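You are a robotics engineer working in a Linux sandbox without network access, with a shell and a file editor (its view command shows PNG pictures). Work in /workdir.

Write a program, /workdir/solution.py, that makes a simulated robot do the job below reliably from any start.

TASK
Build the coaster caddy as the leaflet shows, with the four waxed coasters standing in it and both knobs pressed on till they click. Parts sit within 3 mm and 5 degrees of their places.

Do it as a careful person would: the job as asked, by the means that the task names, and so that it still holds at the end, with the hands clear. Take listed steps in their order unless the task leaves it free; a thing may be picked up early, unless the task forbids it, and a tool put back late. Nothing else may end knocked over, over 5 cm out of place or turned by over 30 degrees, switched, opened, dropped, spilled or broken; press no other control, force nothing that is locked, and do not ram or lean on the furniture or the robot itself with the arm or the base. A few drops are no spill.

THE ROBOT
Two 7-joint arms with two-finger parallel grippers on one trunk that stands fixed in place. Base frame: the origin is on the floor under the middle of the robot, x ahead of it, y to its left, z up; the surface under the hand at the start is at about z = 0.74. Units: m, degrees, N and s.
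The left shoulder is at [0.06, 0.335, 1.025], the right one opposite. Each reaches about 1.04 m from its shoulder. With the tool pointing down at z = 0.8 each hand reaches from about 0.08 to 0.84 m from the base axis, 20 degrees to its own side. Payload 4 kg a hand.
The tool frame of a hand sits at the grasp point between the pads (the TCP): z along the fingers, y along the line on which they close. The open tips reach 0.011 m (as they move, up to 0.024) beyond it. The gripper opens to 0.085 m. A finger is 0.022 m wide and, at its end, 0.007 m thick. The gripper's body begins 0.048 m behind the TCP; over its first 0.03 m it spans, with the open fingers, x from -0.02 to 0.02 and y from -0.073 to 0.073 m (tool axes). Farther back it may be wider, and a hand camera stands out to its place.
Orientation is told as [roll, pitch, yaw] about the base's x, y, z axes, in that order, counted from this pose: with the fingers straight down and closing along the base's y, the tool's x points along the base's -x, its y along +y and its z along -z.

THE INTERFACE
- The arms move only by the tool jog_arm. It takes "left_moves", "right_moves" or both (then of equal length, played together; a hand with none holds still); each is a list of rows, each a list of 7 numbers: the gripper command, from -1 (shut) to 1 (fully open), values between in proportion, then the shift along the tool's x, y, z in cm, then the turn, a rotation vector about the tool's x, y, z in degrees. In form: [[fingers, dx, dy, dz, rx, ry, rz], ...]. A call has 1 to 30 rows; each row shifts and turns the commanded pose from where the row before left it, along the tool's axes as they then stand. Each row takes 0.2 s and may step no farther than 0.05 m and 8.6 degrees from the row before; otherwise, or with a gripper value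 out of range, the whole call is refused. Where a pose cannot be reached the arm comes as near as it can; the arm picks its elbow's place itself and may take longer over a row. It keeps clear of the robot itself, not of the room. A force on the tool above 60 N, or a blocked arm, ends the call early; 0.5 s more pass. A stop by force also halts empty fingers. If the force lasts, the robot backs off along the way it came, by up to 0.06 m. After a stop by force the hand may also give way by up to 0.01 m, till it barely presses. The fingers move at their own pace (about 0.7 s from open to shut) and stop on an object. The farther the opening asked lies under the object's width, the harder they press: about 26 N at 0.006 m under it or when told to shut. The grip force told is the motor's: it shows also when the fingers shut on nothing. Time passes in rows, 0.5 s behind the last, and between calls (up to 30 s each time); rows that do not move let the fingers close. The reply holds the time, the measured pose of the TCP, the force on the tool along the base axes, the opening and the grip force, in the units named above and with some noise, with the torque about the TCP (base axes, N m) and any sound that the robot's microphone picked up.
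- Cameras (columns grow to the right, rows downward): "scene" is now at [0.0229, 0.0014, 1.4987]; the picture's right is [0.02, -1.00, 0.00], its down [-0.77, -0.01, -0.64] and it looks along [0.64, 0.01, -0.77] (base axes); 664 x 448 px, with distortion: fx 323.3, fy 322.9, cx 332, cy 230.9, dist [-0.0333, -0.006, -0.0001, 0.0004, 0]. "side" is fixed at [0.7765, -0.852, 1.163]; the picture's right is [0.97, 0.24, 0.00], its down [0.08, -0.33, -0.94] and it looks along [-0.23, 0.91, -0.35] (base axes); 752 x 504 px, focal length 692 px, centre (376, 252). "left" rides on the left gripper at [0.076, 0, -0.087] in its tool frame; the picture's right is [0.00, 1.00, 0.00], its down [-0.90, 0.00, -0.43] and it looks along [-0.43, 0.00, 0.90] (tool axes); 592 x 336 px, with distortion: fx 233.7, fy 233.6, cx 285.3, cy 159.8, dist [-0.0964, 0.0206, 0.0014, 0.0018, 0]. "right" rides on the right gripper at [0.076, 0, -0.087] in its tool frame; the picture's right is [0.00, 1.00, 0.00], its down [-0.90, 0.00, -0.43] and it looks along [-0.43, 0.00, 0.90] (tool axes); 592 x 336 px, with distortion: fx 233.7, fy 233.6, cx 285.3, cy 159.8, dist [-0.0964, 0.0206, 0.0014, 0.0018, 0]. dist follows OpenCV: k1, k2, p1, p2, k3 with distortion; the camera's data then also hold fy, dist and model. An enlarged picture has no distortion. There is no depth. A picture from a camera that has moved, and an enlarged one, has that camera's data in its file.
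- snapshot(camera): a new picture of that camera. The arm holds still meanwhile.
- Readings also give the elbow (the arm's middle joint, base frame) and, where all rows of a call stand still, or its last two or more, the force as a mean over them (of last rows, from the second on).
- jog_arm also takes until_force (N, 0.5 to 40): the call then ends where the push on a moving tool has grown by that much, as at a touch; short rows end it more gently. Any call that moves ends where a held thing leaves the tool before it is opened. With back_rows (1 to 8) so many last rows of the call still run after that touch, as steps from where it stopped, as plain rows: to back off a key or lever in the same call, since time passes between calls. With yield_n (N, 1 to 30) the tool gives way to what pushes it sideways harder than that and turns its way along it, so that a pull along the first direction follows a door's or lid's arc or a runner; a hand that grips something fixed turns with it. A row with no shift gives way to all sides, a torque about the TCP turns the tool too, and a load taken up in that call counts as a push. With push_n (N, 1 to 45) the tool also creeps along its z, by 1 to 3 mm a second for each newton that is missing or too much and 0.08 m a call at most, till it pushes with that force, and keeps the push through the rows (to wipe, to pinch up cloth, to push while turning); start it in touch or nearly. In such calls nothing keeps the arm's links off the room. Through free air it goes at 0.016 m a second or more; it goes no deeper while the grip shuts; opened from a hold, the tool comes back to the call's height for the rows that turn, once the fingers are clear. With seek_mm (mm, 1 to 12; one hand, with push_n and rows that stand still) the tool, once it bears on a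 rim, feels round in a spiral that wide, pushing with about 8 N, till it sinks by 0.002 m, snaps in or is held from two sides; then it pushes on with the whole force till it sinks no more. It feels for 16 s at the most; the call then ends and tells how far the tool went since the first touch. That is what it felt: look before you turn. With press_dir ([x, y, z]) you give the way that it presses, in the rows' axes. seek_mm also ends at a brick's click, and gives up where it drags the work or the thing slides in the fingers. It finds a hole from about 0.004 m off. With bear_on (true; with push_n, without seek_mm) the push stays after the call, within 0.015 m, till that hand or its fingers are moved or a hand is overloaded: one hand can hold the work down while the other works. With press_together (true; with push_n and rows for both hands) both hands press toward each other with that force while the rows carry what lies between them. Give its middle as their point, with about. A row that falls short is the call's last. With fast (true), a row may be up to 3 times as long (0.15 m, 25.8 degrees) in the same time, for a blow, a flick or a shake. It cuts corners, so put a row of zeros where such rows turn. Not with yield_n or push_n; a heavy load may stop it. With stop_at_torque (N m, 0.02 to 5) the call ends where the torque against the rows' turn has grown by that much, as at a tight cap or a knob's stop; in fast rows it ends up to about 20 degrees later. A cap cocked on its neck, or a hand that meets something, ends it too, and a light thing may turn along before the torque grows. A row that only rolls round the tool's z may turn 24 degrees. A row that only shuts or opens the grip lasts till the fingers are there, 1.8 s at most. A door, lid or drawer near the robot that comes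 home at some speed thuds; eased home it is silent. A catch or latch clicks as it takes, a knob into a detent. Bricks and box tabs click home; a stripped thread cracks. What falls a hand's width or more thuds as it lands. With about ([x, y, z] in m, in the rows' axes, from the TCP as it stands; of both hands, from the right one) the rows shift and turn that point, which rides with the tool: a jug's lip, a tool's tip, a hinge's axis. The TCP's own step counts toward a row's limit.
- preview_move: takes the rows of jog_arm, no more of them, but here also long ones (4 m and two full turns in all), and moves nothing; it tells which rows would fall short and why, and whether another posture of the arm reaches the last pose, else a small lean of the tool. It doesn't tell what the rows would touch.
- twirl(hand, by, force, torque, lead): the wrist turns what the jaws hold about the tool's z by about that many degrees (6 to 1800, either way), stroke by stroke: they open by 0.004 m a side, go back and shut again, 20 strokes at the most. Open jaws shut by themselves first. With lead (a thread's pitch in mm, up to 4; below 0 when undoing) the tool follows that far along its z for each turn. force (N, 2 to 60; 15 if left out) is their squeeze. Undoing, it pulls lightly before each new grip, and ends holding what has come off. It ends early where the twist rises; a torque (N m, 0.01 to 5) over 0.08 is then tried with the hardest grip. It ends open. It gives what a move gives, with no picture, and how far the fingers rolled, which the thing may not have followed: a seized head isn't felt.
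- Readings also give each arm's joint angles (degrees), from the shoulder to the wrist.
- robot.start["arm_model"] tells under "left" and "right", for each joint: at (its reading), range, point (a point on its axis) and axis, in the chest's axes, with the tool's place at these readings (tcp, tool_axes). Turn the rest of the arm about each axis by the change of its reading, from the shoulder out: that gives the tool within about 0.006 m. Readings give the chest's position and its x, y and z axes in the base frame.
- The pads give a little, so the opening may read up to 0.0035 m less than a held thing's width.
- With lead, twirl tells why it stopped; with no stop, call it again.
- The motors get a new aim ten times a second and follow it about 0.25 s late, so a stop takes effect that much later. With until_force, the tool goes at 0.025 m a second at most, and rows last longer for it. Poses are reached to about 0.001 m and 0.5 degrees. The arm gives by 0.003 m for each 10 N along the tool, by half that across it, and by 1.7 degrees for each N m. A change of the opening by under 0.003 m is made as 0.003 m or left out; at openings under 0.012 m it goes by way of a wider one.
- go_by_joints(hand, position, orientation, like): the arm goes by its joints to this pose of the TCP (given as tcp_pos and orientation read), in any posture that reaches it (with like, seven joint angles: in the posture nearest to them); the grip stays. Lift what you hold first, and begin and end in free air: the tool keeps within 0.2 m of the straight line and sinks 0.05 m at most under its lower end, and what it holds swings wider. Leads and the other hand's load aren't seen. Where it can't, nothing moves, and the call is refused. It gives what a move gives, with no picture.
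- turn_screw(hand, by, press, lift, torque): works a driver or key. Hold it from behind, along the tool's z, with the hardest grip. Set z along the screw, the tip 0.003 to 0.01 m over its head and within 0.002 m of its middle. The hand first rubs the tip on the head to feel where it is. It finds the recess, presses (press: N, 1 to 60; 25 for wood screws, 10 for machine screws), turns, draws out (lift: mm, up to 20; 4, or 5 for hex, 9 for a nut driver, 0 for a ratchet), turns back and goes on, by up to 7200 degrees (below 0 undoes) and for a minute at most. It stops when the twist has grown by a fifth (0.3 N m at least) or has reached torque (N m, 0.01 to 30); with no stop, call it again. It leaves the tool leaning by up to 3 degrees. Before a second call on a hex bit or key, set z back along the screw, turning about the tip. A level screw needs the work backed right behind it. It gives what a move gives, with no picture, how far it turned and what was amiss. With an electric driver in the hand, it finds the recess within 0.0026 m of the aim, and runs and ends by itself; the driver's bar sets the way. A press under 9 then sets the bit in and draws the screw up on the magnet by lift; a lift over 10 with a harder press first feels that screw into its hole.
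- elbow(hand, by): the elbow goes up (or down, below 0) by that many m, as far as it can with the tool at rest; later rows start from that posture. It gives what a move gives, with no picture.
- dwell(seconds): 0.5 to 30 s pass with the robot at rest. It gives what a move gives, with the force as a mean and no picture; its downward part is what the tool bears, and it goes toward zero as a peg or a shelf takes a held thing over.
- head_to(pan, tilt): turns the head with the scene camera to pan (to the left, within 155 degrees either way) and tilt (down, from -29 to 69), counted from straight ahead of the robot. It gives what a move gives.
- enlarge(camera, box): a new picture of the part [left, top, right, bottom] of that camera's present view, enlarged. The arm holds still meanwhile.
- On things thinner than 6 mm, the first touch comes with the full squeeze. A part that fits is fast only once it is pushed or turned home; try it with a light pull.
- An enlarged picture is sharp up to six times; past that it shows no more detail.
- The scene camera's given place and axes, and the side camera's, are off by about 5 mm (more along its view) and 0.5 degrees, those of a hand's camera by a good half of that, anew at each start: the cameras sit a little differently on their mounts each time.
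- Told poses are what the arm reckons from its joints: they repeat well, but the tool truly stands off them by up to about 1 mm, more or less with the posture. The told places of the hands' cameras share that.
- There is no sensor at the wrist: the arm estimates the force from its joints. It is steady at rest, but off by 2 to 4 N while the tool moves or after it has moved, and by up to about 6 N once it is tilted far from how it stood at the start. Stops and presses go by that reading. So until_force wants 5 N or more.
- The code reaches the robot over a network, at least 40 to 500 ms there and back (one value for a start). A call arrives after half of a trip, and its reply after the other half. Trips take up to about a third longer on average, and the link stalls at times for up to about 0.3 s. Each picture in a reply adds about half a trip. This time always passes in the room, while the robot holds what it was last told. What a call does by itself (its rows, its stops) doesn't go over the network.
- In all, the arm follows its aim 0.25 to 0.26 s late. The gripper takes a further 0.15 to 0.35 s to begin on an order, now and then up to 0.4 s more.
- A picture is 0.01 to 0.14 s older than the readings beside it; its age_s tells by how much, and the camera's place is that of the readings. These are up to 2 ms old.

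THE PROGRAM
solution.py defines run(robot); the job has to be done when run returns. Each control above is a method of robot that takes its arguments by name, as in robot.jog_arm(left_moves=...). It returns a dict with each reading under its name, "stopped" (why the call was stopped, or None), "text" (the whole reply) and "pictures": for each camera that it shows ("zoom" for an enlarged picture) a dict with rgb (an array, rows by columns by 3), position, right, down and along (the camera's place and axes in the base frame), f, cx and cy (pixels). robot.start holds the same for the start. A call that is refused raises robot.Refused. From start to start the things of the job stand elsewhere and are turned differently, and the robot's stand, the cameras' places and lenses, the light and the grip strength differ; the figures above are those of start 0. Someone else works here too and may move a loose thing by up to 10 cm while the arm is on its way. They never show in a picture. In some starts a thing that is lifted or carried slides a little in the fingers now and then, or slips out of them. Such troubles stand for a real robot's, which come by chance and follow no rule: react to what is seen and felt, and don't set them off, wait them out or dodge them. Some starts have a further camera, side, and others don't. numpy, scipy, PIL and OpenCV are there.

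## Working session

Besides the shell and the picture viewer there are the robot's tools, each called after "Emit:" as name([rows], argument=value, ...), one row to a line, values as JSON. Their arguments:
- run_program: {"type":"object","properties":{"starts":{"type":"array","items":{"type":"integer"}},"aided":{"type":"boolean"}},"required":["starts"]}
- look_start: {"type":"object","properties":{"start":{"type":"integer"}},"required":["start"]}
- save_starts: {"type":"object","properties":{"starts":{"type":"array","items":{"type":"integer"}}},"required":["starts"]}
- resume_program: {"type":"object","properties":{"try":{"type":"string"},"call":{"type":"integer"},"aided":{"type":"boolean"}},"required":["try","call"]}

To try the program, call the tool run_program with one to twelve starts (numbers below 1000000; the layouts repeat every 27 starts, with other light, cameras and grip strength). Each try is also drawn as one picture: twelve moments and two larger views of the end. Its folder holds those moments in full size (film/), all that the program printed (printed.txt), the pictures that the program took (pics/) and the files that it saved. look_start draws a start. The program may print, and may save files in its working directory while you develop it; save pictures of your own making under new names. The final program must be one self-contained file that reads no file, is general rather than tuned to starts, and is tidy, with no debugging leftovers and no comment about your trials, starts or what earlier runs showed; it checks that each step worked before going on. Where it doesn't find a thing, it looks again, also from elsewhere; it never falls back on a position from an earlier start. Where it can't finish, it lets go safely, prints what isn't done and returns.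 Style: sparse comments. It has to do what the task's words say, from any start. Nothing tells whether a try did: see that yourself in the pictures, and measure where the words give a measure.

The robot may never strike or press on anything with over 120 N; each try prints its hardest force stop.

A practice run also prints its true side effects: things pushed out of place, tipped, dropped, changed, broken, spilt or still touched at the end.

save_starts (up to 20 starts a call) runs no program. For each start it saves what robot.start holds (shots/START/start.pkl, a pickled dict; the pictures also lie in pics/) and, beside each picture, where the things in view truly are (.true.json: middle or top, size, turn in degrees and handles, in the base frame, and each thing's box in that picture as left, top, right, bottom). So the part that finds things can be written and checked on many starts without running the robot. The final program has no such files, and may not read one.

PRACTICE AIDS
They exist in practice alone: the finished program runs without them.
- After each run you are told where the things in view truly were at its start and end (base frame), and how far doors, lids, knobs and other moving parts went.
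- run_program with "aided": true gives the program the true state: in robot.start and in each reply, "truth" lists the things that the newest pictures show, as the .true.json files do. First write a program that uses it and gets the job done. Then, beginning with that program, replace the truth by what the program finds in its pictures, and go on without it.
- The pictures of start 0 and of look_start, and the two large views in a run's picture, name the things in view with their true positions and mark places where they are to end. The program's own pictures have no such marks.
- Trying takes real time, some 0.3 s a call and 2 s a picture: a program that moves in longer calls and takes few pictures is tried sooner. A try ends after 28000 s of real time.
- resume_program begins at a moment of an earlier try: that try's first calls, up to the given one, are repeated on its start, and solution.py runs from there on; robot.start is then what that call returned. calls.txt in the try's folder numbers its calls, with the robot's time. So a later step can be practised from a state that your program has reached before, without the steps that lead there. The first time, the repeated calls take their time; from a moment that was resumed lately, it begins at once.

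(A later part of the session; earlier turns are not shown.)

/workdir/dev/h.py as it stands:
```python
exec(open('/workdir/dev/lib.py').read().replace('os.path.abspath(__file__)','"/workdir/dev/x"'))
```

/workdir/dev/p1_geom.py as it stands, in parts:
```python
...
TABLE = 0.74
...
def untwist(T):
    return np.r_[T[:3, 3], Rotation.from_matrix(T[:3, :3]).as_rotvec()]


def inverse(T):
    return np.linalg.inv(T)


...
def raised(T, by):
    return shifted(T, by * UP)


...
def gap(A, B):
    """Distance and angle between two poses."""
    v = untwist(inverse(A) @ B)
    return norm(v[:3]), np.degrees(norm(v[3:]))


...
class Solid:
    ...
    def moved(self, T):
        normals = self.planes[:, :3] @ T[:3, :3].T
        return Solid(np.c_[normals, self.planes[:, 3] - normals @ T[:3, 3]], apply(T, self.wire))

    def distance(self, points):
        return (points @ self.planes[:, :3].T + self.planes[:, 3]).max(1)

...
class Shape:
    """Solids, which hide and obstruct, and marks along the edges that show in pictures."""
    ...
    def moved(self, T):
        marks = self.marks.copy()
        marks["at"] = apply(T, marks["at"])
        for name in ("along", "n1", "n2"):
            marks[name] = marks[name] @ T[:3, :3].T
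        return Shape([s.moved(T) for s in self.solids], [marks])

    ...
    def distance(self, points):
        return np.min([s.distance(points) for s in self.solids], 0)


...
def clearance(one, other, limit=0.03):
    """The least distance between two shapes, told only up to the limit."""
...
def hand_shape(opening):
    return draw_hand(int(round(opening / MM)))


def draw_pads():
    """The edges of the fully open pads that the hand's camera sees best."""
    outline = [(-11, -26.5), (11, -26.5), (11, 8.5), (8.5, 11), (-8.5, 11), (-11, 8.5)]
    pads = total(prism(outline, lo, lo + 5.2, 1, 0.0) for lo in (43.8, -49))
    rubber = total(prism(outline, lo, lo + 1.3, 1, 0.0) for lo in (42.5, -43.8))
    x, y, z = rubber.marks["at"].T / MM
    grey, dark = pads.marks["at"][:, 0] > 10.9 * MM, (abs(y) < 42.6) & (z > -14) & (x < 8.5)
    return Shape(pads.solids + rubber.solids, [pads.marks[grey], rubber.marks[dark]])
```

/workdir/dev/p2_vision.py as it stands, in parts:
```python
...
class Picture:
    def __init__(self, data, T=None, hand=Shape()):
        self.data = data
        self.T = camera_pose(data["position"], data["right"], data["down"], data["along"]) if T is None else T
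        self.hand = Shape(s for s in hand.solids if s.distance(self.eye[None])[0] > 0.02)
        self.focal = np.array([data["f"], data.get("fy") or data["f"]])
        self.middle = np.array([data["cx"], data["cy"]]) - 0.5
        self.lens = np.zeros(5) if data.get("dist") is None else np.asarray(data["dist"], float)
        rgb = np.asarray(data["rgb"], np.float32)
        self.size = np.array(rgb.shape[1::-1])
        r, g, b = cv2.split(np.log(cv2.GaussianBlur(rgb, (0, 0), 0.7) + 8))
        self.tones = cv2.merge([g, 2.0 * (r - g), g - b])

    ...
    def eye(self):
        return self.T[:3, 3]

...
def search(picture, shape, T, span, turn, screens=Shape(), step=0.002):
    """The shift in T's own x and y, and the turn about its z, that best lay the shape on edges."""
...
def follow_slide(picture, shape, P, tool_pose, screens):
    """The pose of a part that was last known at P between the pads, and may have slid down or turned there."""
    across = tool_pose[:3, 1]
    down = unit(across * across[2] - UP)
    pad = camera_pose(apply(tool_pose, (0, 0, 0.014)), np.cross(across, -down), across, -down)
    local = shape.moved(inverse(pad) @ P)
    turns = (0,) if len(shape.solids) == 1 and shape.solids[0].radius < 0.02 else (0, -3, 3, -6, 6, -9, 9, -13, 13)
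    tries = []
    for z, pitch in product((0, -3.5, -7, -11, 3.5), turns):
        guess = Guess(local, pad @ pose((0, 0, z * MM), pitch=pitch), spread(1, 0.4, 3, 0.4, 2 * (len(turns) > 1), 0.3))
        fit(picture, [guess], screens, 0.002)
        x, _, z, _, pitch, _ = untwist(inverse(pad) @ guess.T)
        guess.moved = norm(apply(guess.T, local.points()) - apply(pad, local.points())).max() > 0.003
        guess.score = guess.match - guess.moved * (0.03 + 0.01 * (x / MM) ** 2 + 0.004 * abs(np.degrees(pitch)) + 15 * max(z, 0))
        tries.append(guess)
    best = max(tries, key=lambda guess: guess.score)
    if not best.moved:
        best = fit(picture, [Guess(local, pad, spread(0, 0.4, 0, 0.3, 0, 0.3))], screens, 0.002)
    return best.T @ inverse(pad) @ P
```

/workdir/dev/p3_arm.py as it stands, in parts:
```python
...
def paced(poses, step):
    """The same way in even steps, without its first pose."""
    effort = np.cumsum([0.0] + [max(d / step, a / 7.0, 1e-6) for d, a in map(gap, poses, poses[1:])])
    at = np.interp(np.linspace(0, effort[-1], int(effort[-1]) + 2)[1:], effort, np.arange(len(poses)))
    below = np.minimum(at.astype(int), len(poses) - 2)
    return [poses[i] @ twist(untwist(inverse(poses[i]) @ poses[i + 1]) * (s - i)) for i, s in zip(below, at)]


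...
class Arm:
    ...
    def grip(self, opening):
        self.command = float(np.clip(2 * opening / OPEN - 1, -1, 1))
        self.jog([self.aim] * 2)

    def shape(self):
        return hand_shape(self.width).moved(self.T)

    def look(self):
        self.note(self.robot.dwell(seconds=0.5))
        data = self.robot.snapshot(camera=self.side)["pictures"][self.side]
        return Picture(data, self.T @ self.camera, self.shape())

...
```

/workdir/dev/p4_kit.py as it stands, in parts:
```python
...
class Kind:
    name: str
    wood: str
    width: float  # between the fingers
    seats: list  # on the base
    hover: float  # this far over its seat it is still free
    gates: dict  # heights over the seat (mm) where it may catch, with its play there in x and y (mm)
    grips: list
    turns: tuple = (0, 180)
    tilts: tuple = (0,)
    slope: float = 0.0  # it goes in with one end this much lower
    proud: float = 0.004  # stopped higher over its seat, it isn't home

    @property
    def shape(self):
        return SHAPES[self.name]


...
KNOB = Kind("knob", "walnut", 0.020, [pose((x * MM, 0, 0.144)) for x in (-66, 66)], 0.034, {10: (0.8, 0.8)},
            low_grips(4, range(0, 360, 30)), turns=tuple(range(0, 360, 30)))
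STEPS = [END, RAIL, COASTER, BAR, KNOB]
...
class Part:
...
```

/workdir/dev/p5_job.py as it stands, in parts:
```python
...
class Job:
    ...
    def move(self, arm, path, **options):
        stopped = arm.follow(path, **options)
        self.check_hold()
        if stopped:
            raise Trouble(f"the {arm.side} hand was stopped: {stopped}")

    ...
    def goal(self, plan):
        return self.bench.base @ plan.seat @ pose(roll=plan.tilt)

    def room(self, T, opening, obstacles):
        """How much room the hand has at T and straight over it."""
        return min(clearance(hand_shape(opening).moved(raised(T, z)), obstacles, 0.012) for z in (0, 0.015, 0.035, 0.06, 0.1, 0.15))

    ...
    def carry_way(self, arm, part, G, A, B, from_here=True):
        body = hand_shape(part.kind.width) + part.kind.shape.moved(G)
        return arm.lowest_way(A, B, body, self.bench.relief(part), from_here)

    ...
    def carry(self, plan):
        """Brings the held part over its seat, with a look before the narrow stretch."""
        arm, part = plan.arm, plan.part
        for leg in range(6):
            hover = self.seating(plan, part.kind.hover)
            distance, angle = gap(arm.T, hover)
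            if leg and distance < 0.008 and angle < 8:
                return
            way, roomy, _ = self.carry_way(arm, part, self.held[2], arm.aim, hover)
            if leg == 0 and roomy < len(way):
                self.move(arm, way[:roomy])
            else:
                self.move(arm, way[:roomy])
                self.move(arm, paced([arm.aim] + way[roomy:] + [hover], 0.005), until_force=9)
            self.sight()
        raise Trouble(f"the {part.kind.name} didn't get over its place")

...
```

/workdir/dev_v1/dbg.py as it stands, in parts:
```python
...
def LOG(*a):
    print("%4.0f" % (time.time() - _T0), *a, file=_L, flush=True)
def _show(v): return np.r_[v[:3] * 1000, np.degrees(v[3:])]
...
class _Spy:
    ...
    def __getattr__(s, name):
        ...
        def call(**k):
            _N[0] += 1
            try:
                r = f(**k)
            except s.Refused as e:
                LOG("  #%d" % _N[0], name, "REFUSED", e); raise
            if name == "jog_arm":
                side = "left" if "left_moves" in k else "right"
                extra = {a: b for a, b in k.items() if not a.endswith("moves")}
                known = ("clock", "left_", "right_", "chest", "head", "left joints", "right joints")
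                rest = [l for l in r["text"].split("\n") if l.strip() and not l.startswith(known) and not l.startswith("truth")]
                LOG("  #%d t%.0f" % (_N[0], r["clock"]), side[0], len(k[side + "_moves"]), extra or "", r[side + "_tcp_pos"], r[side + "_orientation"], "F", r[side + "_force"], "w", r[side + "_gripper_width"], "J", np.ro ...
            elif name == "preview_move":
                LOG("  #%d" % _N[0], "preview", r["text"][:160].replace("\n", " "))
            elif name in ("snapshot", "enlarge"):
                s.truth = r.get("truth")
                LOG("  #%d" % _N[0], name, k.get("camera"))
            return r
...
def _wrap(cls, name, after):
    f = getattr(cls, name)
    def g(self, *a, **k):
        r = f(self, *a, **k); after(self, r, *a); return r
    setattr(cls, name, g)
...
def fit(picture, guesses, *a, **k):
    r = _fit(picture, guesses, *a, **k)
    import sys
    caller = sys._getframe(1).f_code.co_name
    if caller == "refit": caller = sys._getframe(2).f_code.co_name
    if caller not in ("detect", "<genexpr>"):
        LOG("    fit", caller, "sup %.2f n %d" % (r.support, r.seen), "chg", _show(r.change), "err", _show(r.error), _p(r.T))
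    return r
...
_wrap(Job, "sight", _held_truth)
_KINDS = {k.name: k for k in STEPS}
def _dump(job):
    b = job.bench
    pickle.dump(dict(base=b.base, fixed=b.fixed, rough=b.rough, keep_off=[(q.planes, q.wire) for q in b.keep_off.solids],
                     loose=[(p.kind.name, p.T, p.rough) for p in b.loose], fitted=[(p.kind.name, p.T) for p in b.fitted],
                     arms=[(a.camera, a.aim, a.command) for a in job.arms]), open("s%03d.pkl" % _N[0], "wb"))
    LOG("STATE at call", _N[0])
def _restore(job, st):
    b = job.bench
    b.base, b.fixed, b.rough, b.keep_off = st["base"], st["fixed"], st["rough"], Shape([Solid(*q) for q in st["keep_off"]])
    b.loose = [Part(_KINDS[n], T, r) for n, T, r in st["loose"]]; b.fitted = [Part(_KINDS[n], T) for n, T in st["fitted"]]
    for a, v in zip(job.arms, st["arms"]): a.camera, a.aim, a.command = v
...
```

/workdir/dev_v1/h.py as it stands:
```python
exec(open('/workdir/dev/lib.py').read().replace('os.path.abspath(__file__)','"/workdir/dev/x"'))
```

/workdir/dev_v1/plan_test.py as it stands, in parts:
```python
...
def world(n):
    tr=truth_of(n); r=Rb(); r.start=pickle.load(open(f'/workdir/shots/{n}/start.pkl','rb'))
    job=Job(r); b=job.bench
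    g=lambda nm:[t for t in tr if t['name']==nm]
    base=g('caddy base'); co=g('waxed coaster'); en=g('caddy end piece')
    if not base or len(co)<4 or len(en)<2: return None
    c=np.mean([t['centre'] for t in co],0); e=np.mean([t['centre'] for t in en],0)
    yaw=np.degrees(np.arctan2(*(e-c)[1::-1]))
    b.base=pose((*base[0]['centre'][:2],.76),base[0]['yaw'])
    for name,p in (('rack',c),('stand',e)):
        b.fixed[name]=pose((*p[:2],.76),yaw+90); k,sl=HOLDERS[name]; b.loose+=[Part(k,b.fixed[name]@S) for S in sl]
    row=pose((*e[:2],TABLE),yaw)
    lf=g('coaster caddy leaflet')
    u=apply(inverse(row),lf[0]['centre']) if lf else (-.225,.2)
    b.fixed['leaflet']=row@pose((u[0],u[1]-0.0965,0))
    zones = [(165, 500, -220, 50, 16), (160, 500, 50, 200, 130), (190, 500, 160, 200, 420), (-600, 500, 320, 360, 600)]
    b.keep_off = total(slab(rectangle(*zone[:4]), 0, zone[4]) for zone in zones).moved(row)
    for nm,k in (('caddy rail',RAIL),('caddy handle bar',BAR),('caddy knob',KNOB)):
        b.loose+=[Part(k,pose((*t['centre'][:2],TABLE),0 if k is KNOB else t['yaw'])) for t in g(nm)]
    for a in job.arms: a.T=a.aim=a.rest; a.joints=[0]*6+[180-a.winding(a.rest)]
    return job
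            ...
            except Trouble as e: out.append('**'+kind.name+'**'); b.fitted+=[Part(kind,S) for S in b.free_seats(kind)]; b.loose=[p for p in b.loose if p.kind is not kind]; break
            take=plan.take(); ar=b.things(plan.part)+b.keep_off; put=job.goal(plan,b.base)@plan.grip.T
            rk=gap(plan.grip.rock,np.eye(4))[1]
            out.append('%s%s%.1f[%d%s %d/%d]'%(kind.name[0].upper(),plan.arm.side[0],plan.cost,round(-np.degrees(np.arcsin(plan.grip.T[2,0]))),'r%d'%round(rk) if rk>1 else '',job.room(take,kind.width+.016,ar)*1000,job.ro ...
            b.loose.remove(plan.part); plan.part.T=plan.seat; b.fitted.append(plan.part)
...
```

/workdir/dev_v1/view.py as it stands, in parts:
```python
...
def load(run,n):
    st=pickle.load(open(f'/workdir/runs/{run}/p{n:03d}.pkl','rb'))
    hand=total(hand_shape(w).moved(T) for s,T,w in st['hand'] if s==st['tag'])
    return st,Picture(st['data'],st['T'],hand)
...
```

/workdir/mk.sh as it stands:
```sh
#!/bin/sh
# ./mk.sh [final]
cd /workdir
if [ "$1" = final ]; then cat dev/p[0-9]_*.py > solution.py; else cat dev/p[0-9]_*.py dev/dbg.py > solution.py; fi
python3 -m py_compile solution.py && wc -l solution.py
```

View /workdir/tmp/o2.png

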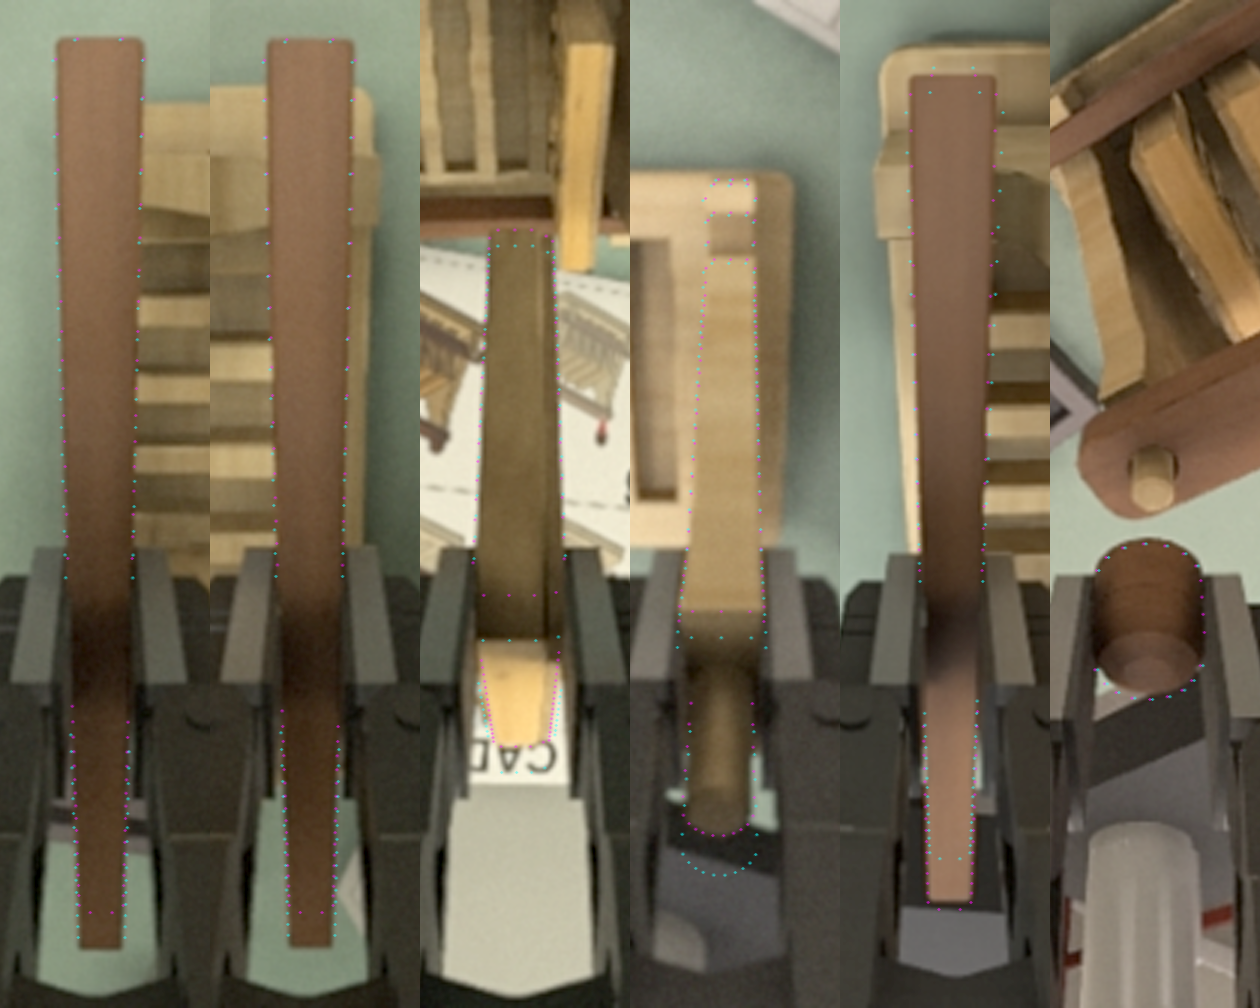

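```bash
cd /workdir; python3 - <<'E'
p='dev/p2_vision.py'; s=open(p).read()
s=s.replace('''        self.data = data
''','''        self.data, self.hand = data, hand
''').replace('''        self.hand = Shape(s for s in hand.solids if s.distance(self.eye[None])[0] > 0.02)
''','')
s=s.replace('''    turns = (0,) if len(shape''','''    local.marks["share"] *= np.where(abs(local.marks["along"][:, 1]) > 0.9, 2.0, 0.5)  # the ends tell the most
    turns = (0,) if len(shape''')
open(p,'w').write(s)
p='dev/p1_geom.py'; s=open(p).read()
s=s.replace('''def draw_pads():''','''def finger_shape(opening):
    return Shape(hand_shape(opening).solids[:10])


def draw_pads():''')
open(p,'w').write(s)
p='dev/p3_arm.py'; s=open(p).read()
s=s.replace('''    def shape(self):
        return hand_shape(self.width).moved(self.T)

''','').replace("self.T @ self.camera, self.shape())","self.T @ self.camera, finger_shape(self.width).moved(self.T))")
open(p,'w').write(s)
E
sed -i 's/total(hand_shape(w)/total(finger_shape(w)/' dev/view.py
(python3 tmp/held3.py 020_start7 020_start10 021_start7 > tmp/a.txt &  python3 tmp/held3.py 020_start8 020_start4 017_start3 017_start5 > tmp/b.txt; wait); cat tmp/a.txt tmp/b.txt | sed 's/  */ /g'
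```

```text
.................t7 223 coaster G0err [-3. -0.2 -3.3] moved [-5.1 -0.5 -3.9 -0.2 3.8 0.1] err [-1. 0.1 0.6] 1s
t7 228 coaster G0err [-2.8 -0.2 -3. ] moved [-5.7 -0.2 -3.6 -0.1 3.7 0.1] err [-0.2 -0. 0.6] 1s
t7 232 coaster G0err [-3. 0.4 -3. ] moved [-6. -0.4 -3.5 -0.2 4.2 0.1] err [-0.5 0.5 0.6] 1s
...t7 299 knob G0err [ 0.8 -1.3 0.5] moved [ 0.3 0.1 0. -0. 0. 0. ] err [ 0.5 -1.5 0.5] 0s
t7 303 knob G0err [ 1.1 -1.2 0.1] moved [ 0.2 0.1 0. 0. -0. 0. ] err [ 0.9 -1.4 0.1] 0s
..........10 139 coaster G0err [-2.5 -0.2 -3.8] moved [-2.3 -0.4 -4.3 -0.1 1.3 -0. ] err [-1.3 0.1 0.5] 1s
10 144 coaster G0err [-2.4 0.3 -4. ] moved [-7.6 -0.1 -3.3 -0.1 4.3 0. ] err [ 1.6 0.3 -0.4] 1s
10 157 coaster G0err [-7.7 -0.5 -5.3] moved [-15.1 -0.2 -5.3 0. 10. -0. ] err [-1. -0.3 0.6] 1s
10 170 coaster G0err [-12.9 -0.4 -7.4] moved [-24.4 -0.2 -3.6 -0.1 13.6 0. ] err [ 0.9 -0.2 -2.3] 1s
..t7 155 coaster G0err [ 0.1 -0.5 -1.2] moved [-2.4 -0.3 -0.9 -0.2 1.5 0.1] err [ 1.3 -0.4 -0.2] 1s
........t8 39 end piece G0err [-0.1 -0.2 -7.1] moved [-0.2 -0.3 -6.7 -0.2 0. -0. ] err [ 0.1 -0. -0.4] 1s
t8 43 end piece G0err [ 0.8 -0. -7.3] moved [-1. -0.4 -5. -0.2 0.9 -0.1] err [ 0.7 0.1 -2.3] 1s
t8 56 end piece G0err [ 0.4 0.1 -7.2] moved [-0.1 -0.5 -4.6 -0.3 0.4 -0.1] err [-0. 0.3 -2.6] 1s
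t8 69 end piece G0err [ 0.4 0. -6.4] moved [ 0.2 -0.7 -5. -0.4 0.2 -0. ] err [ 0. 0.3 -1.4] 1s
.......t3 65 rail G0err [2.1 0. 0.2] moved [-0. 0.1 -0. -0. -0. 0. ] err [ 2.1 -0. 0.2] 1s
..t3 101 rail G0err [ 1. -0.5 1.7] moved [-2.1 0.1 0.6 -0. 8.6 -0. ] err [ 1.3 -0.5 1.4] 1s
...........t3 270 knob G0err [2.2 1.3 0. ] moved [-0.1 0.2 -0. 0. 0. 0. ] err [2.3 1.2 0. ] 0s
..........
```

```bash
cd /workdir; python3 - <<'E'
p='dev/p4_kit.py'; s=open(p).read()
s=s.replace("proud: float = 0.004  #","proud: float = 0.0065  #")
s=s.replace("turns=tuple(range(0, 360, 30)))","turns=tuple(range(0, 360, 30)), proud=0.0045)")
open(p,'w').write(s)
p='dev/plan_test.py'; s=open(p).read()
s=s.replace("    lf=g(","    b.row=row; b.rough=set()\n    lf=g(").replace("b.loose+=[Part(k,b.fixed[name]@S) for S in sl]","b.loose+=[Part(k,b.fixed[name]@S,False) for S in sl]")
s=s.replace("job.goal(plan,b.base)","job.goal(plan)")
s=s.replace("            rk=gap(","            way,roomy,toll=job.carry_way(plan.arm,plan.part,inverse(plan.grip.T),take,raised(put,kind.hover),False); G=inverse(plan.grip.T)\n            body=hand_shape(kind.width)+kind.shape.moved(G); cl=min(clearance(body.moved(T),ar,0.02) for T in paced(way[5:],0.005)[::2]) if os.environ.get('CL') else 0\n            hi=max((T@G)[2,3] for T in way)-TABLE\n            rk=gap(")
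s=s.replace("'%s%s%.1f[%d%s %d/%d]'%(","'%s%s%.1f[%d%s %d/%d h%d n%d/%d c%d]'%(").replace("job.room(put,kind.width+.004,ar)*1000))","job.room(put,kind.width+.004,ar)*1000,hi*1000,roomy,len(way),cl*1000))")
open(p,'w').write(s)
E
(CL=1 python3 dev/plan_test.py 7 > tmp/a.txt 2>&1 & CL=1 python3 dev/plan_test.py 4 > tmp/b.txt 2>&1; wait); cat tmp/a.txt tmp/b.txt
```

```text
7 Er0.6[0 10/12 h51 n31/31 c17] Er0.6[0 12/12 h51 n24/24 c17] Rl0.6[0 12/12 h83 n23/24 c10] Rl1.3[0 11/12 h191 n36/36 c17] Cl2.4[20 9/3 h76 n38/39 c12] Cl4.3[20 9/0 h76 n40/41 c10] Cl4.3[20 10/0 h76 n43/44 c14] Cl4.4[20 12/0 h76 n39/51 c10] Hl0.9[0 12/12 h192 n25/25 c17] Kr2.1[0 12/4 h198 n22/22 c17] Kr2.7[12 11/3 h198 n46/46 c11] 42s
4 Er0.5[0 10/12 h51 n26/26 c17] Er0.5[0 12/12 h51 n20/20 c17] Rl0.6[0 12/12 h83 n27/28 c10] Rr2.0[0r9 12/12 h83 n83/84 c10] Cl2.4[20 9/3 h76 n39/40 c9] Cl4.3[20 9/0 h76 n41/42 c14] Cl4.3[20 10/0 h76 n48/49 c14] Cl4.3[20 12/0 h76 n45/57 c9] Hr0.8[0 12/12 h192 n25/25 c15] Kr1.8[0 12/4 h198 n27/27 c17] Kl1.9[0 12/4 h198 n32/32 c16] 44s
```

```bash
cd /workdir; python3 - <<'E'
p='dev/p5_job.py'; s=open(p).read()
s=s.replace('''            if leg == 0 and roomy < len(way):
                self.move(arm, way[:roomy])
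            else:
                self.move(arm, way[:roomy])
                self.move(arm, paced(''','''            self.move(arm, way[:roomy])
            if leg or len(way) - roomy < 4:
                self.move(arm, paced(''')
open(p,'w').write(s)
p='dev/dbg.py'; s=open(p).read()
s=s.replace('''    if caller not in ("detect", "<genexpr>"):''','''    if caller not in ("detect", "<genexpr>", "follow_slide"):''')
s=s.replace('''_KINDS = ''','''_fs = follow_slide
def follow_slide(picture, shape, P, *a):
    r = _fs(picture, shape, P, *a); d = _show(untwist(inverse(P) @ r))
    LOG("    SLIDE" if abs(d[[0, 2, 4]]).max() > 0.6 else "    held", d); return r
_wrap(Job, "standing", lambda s, r, *a: LOG("      at", r[0], "h %.1f" % (r[1] * 1000)))
_KINDS = ''')
s=s.replace("rough=b.rough, keep_off","rough=b.rough, row=b.row, keep_off").replace('''    b.loose = [Part(_KINDS[n], T, r)''','''    b.row = st["row"]
    b.loose = [Part(_KINDS[n], T, r)''')
s=s.replace('''"STOP" if r["stopped"] else "", " ".join(rest)[:400])''','''"STOP" if r["stopped"] else "", " ".join(rest).replace("the force on the tool changed by as much as was asked; the commanded pose now lies on the row's line, as far along as the tool got", "F")[:400])''')
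open(p,'w').write(s)
E
cat > dev/sum.py <<'E'
# sum.py RUNPREFIX: one line per part
import sys,glob,re
for d in sorted(glob.glob('/workdir/runs/%s*'%sys.argv[1]),key=lambda d:int(d.split('start')[1])):
    out=[];cur=None
    for l in open(d+'/log.txt'):
        if ' PLAN ' in l:
            m=re.search(r'PLAN (.*) (left|right) cost',l); cur=[m.group(1)[0].upper()+m.group(2)[0],0,'']; out.append(cur)
        elif cur is None: 
            if 'TROUBLE' in l: out.append(['!'+l.split('TROUBLE')[1].strip(),0,''])
            continue
        elif '   at [' in l: cur[1]+=1
        elif 'SLIDE' in l: cur[2]+='~'
        elif 'TROUBLE' in l: cur[2]+=' !'+l.split('TROUBLE')[1].strip()+'! '
        elif 'heard' in l and 'snap' in l: cur[2]+='*'
        last=l
    print(d.split('/')[-1],' '.join('%s%s%s'%(a,b or '',c) for a,b,c in out),'|',last.strip()[:12])
E
./mk.sh
```

```text
1515 solution.py
```

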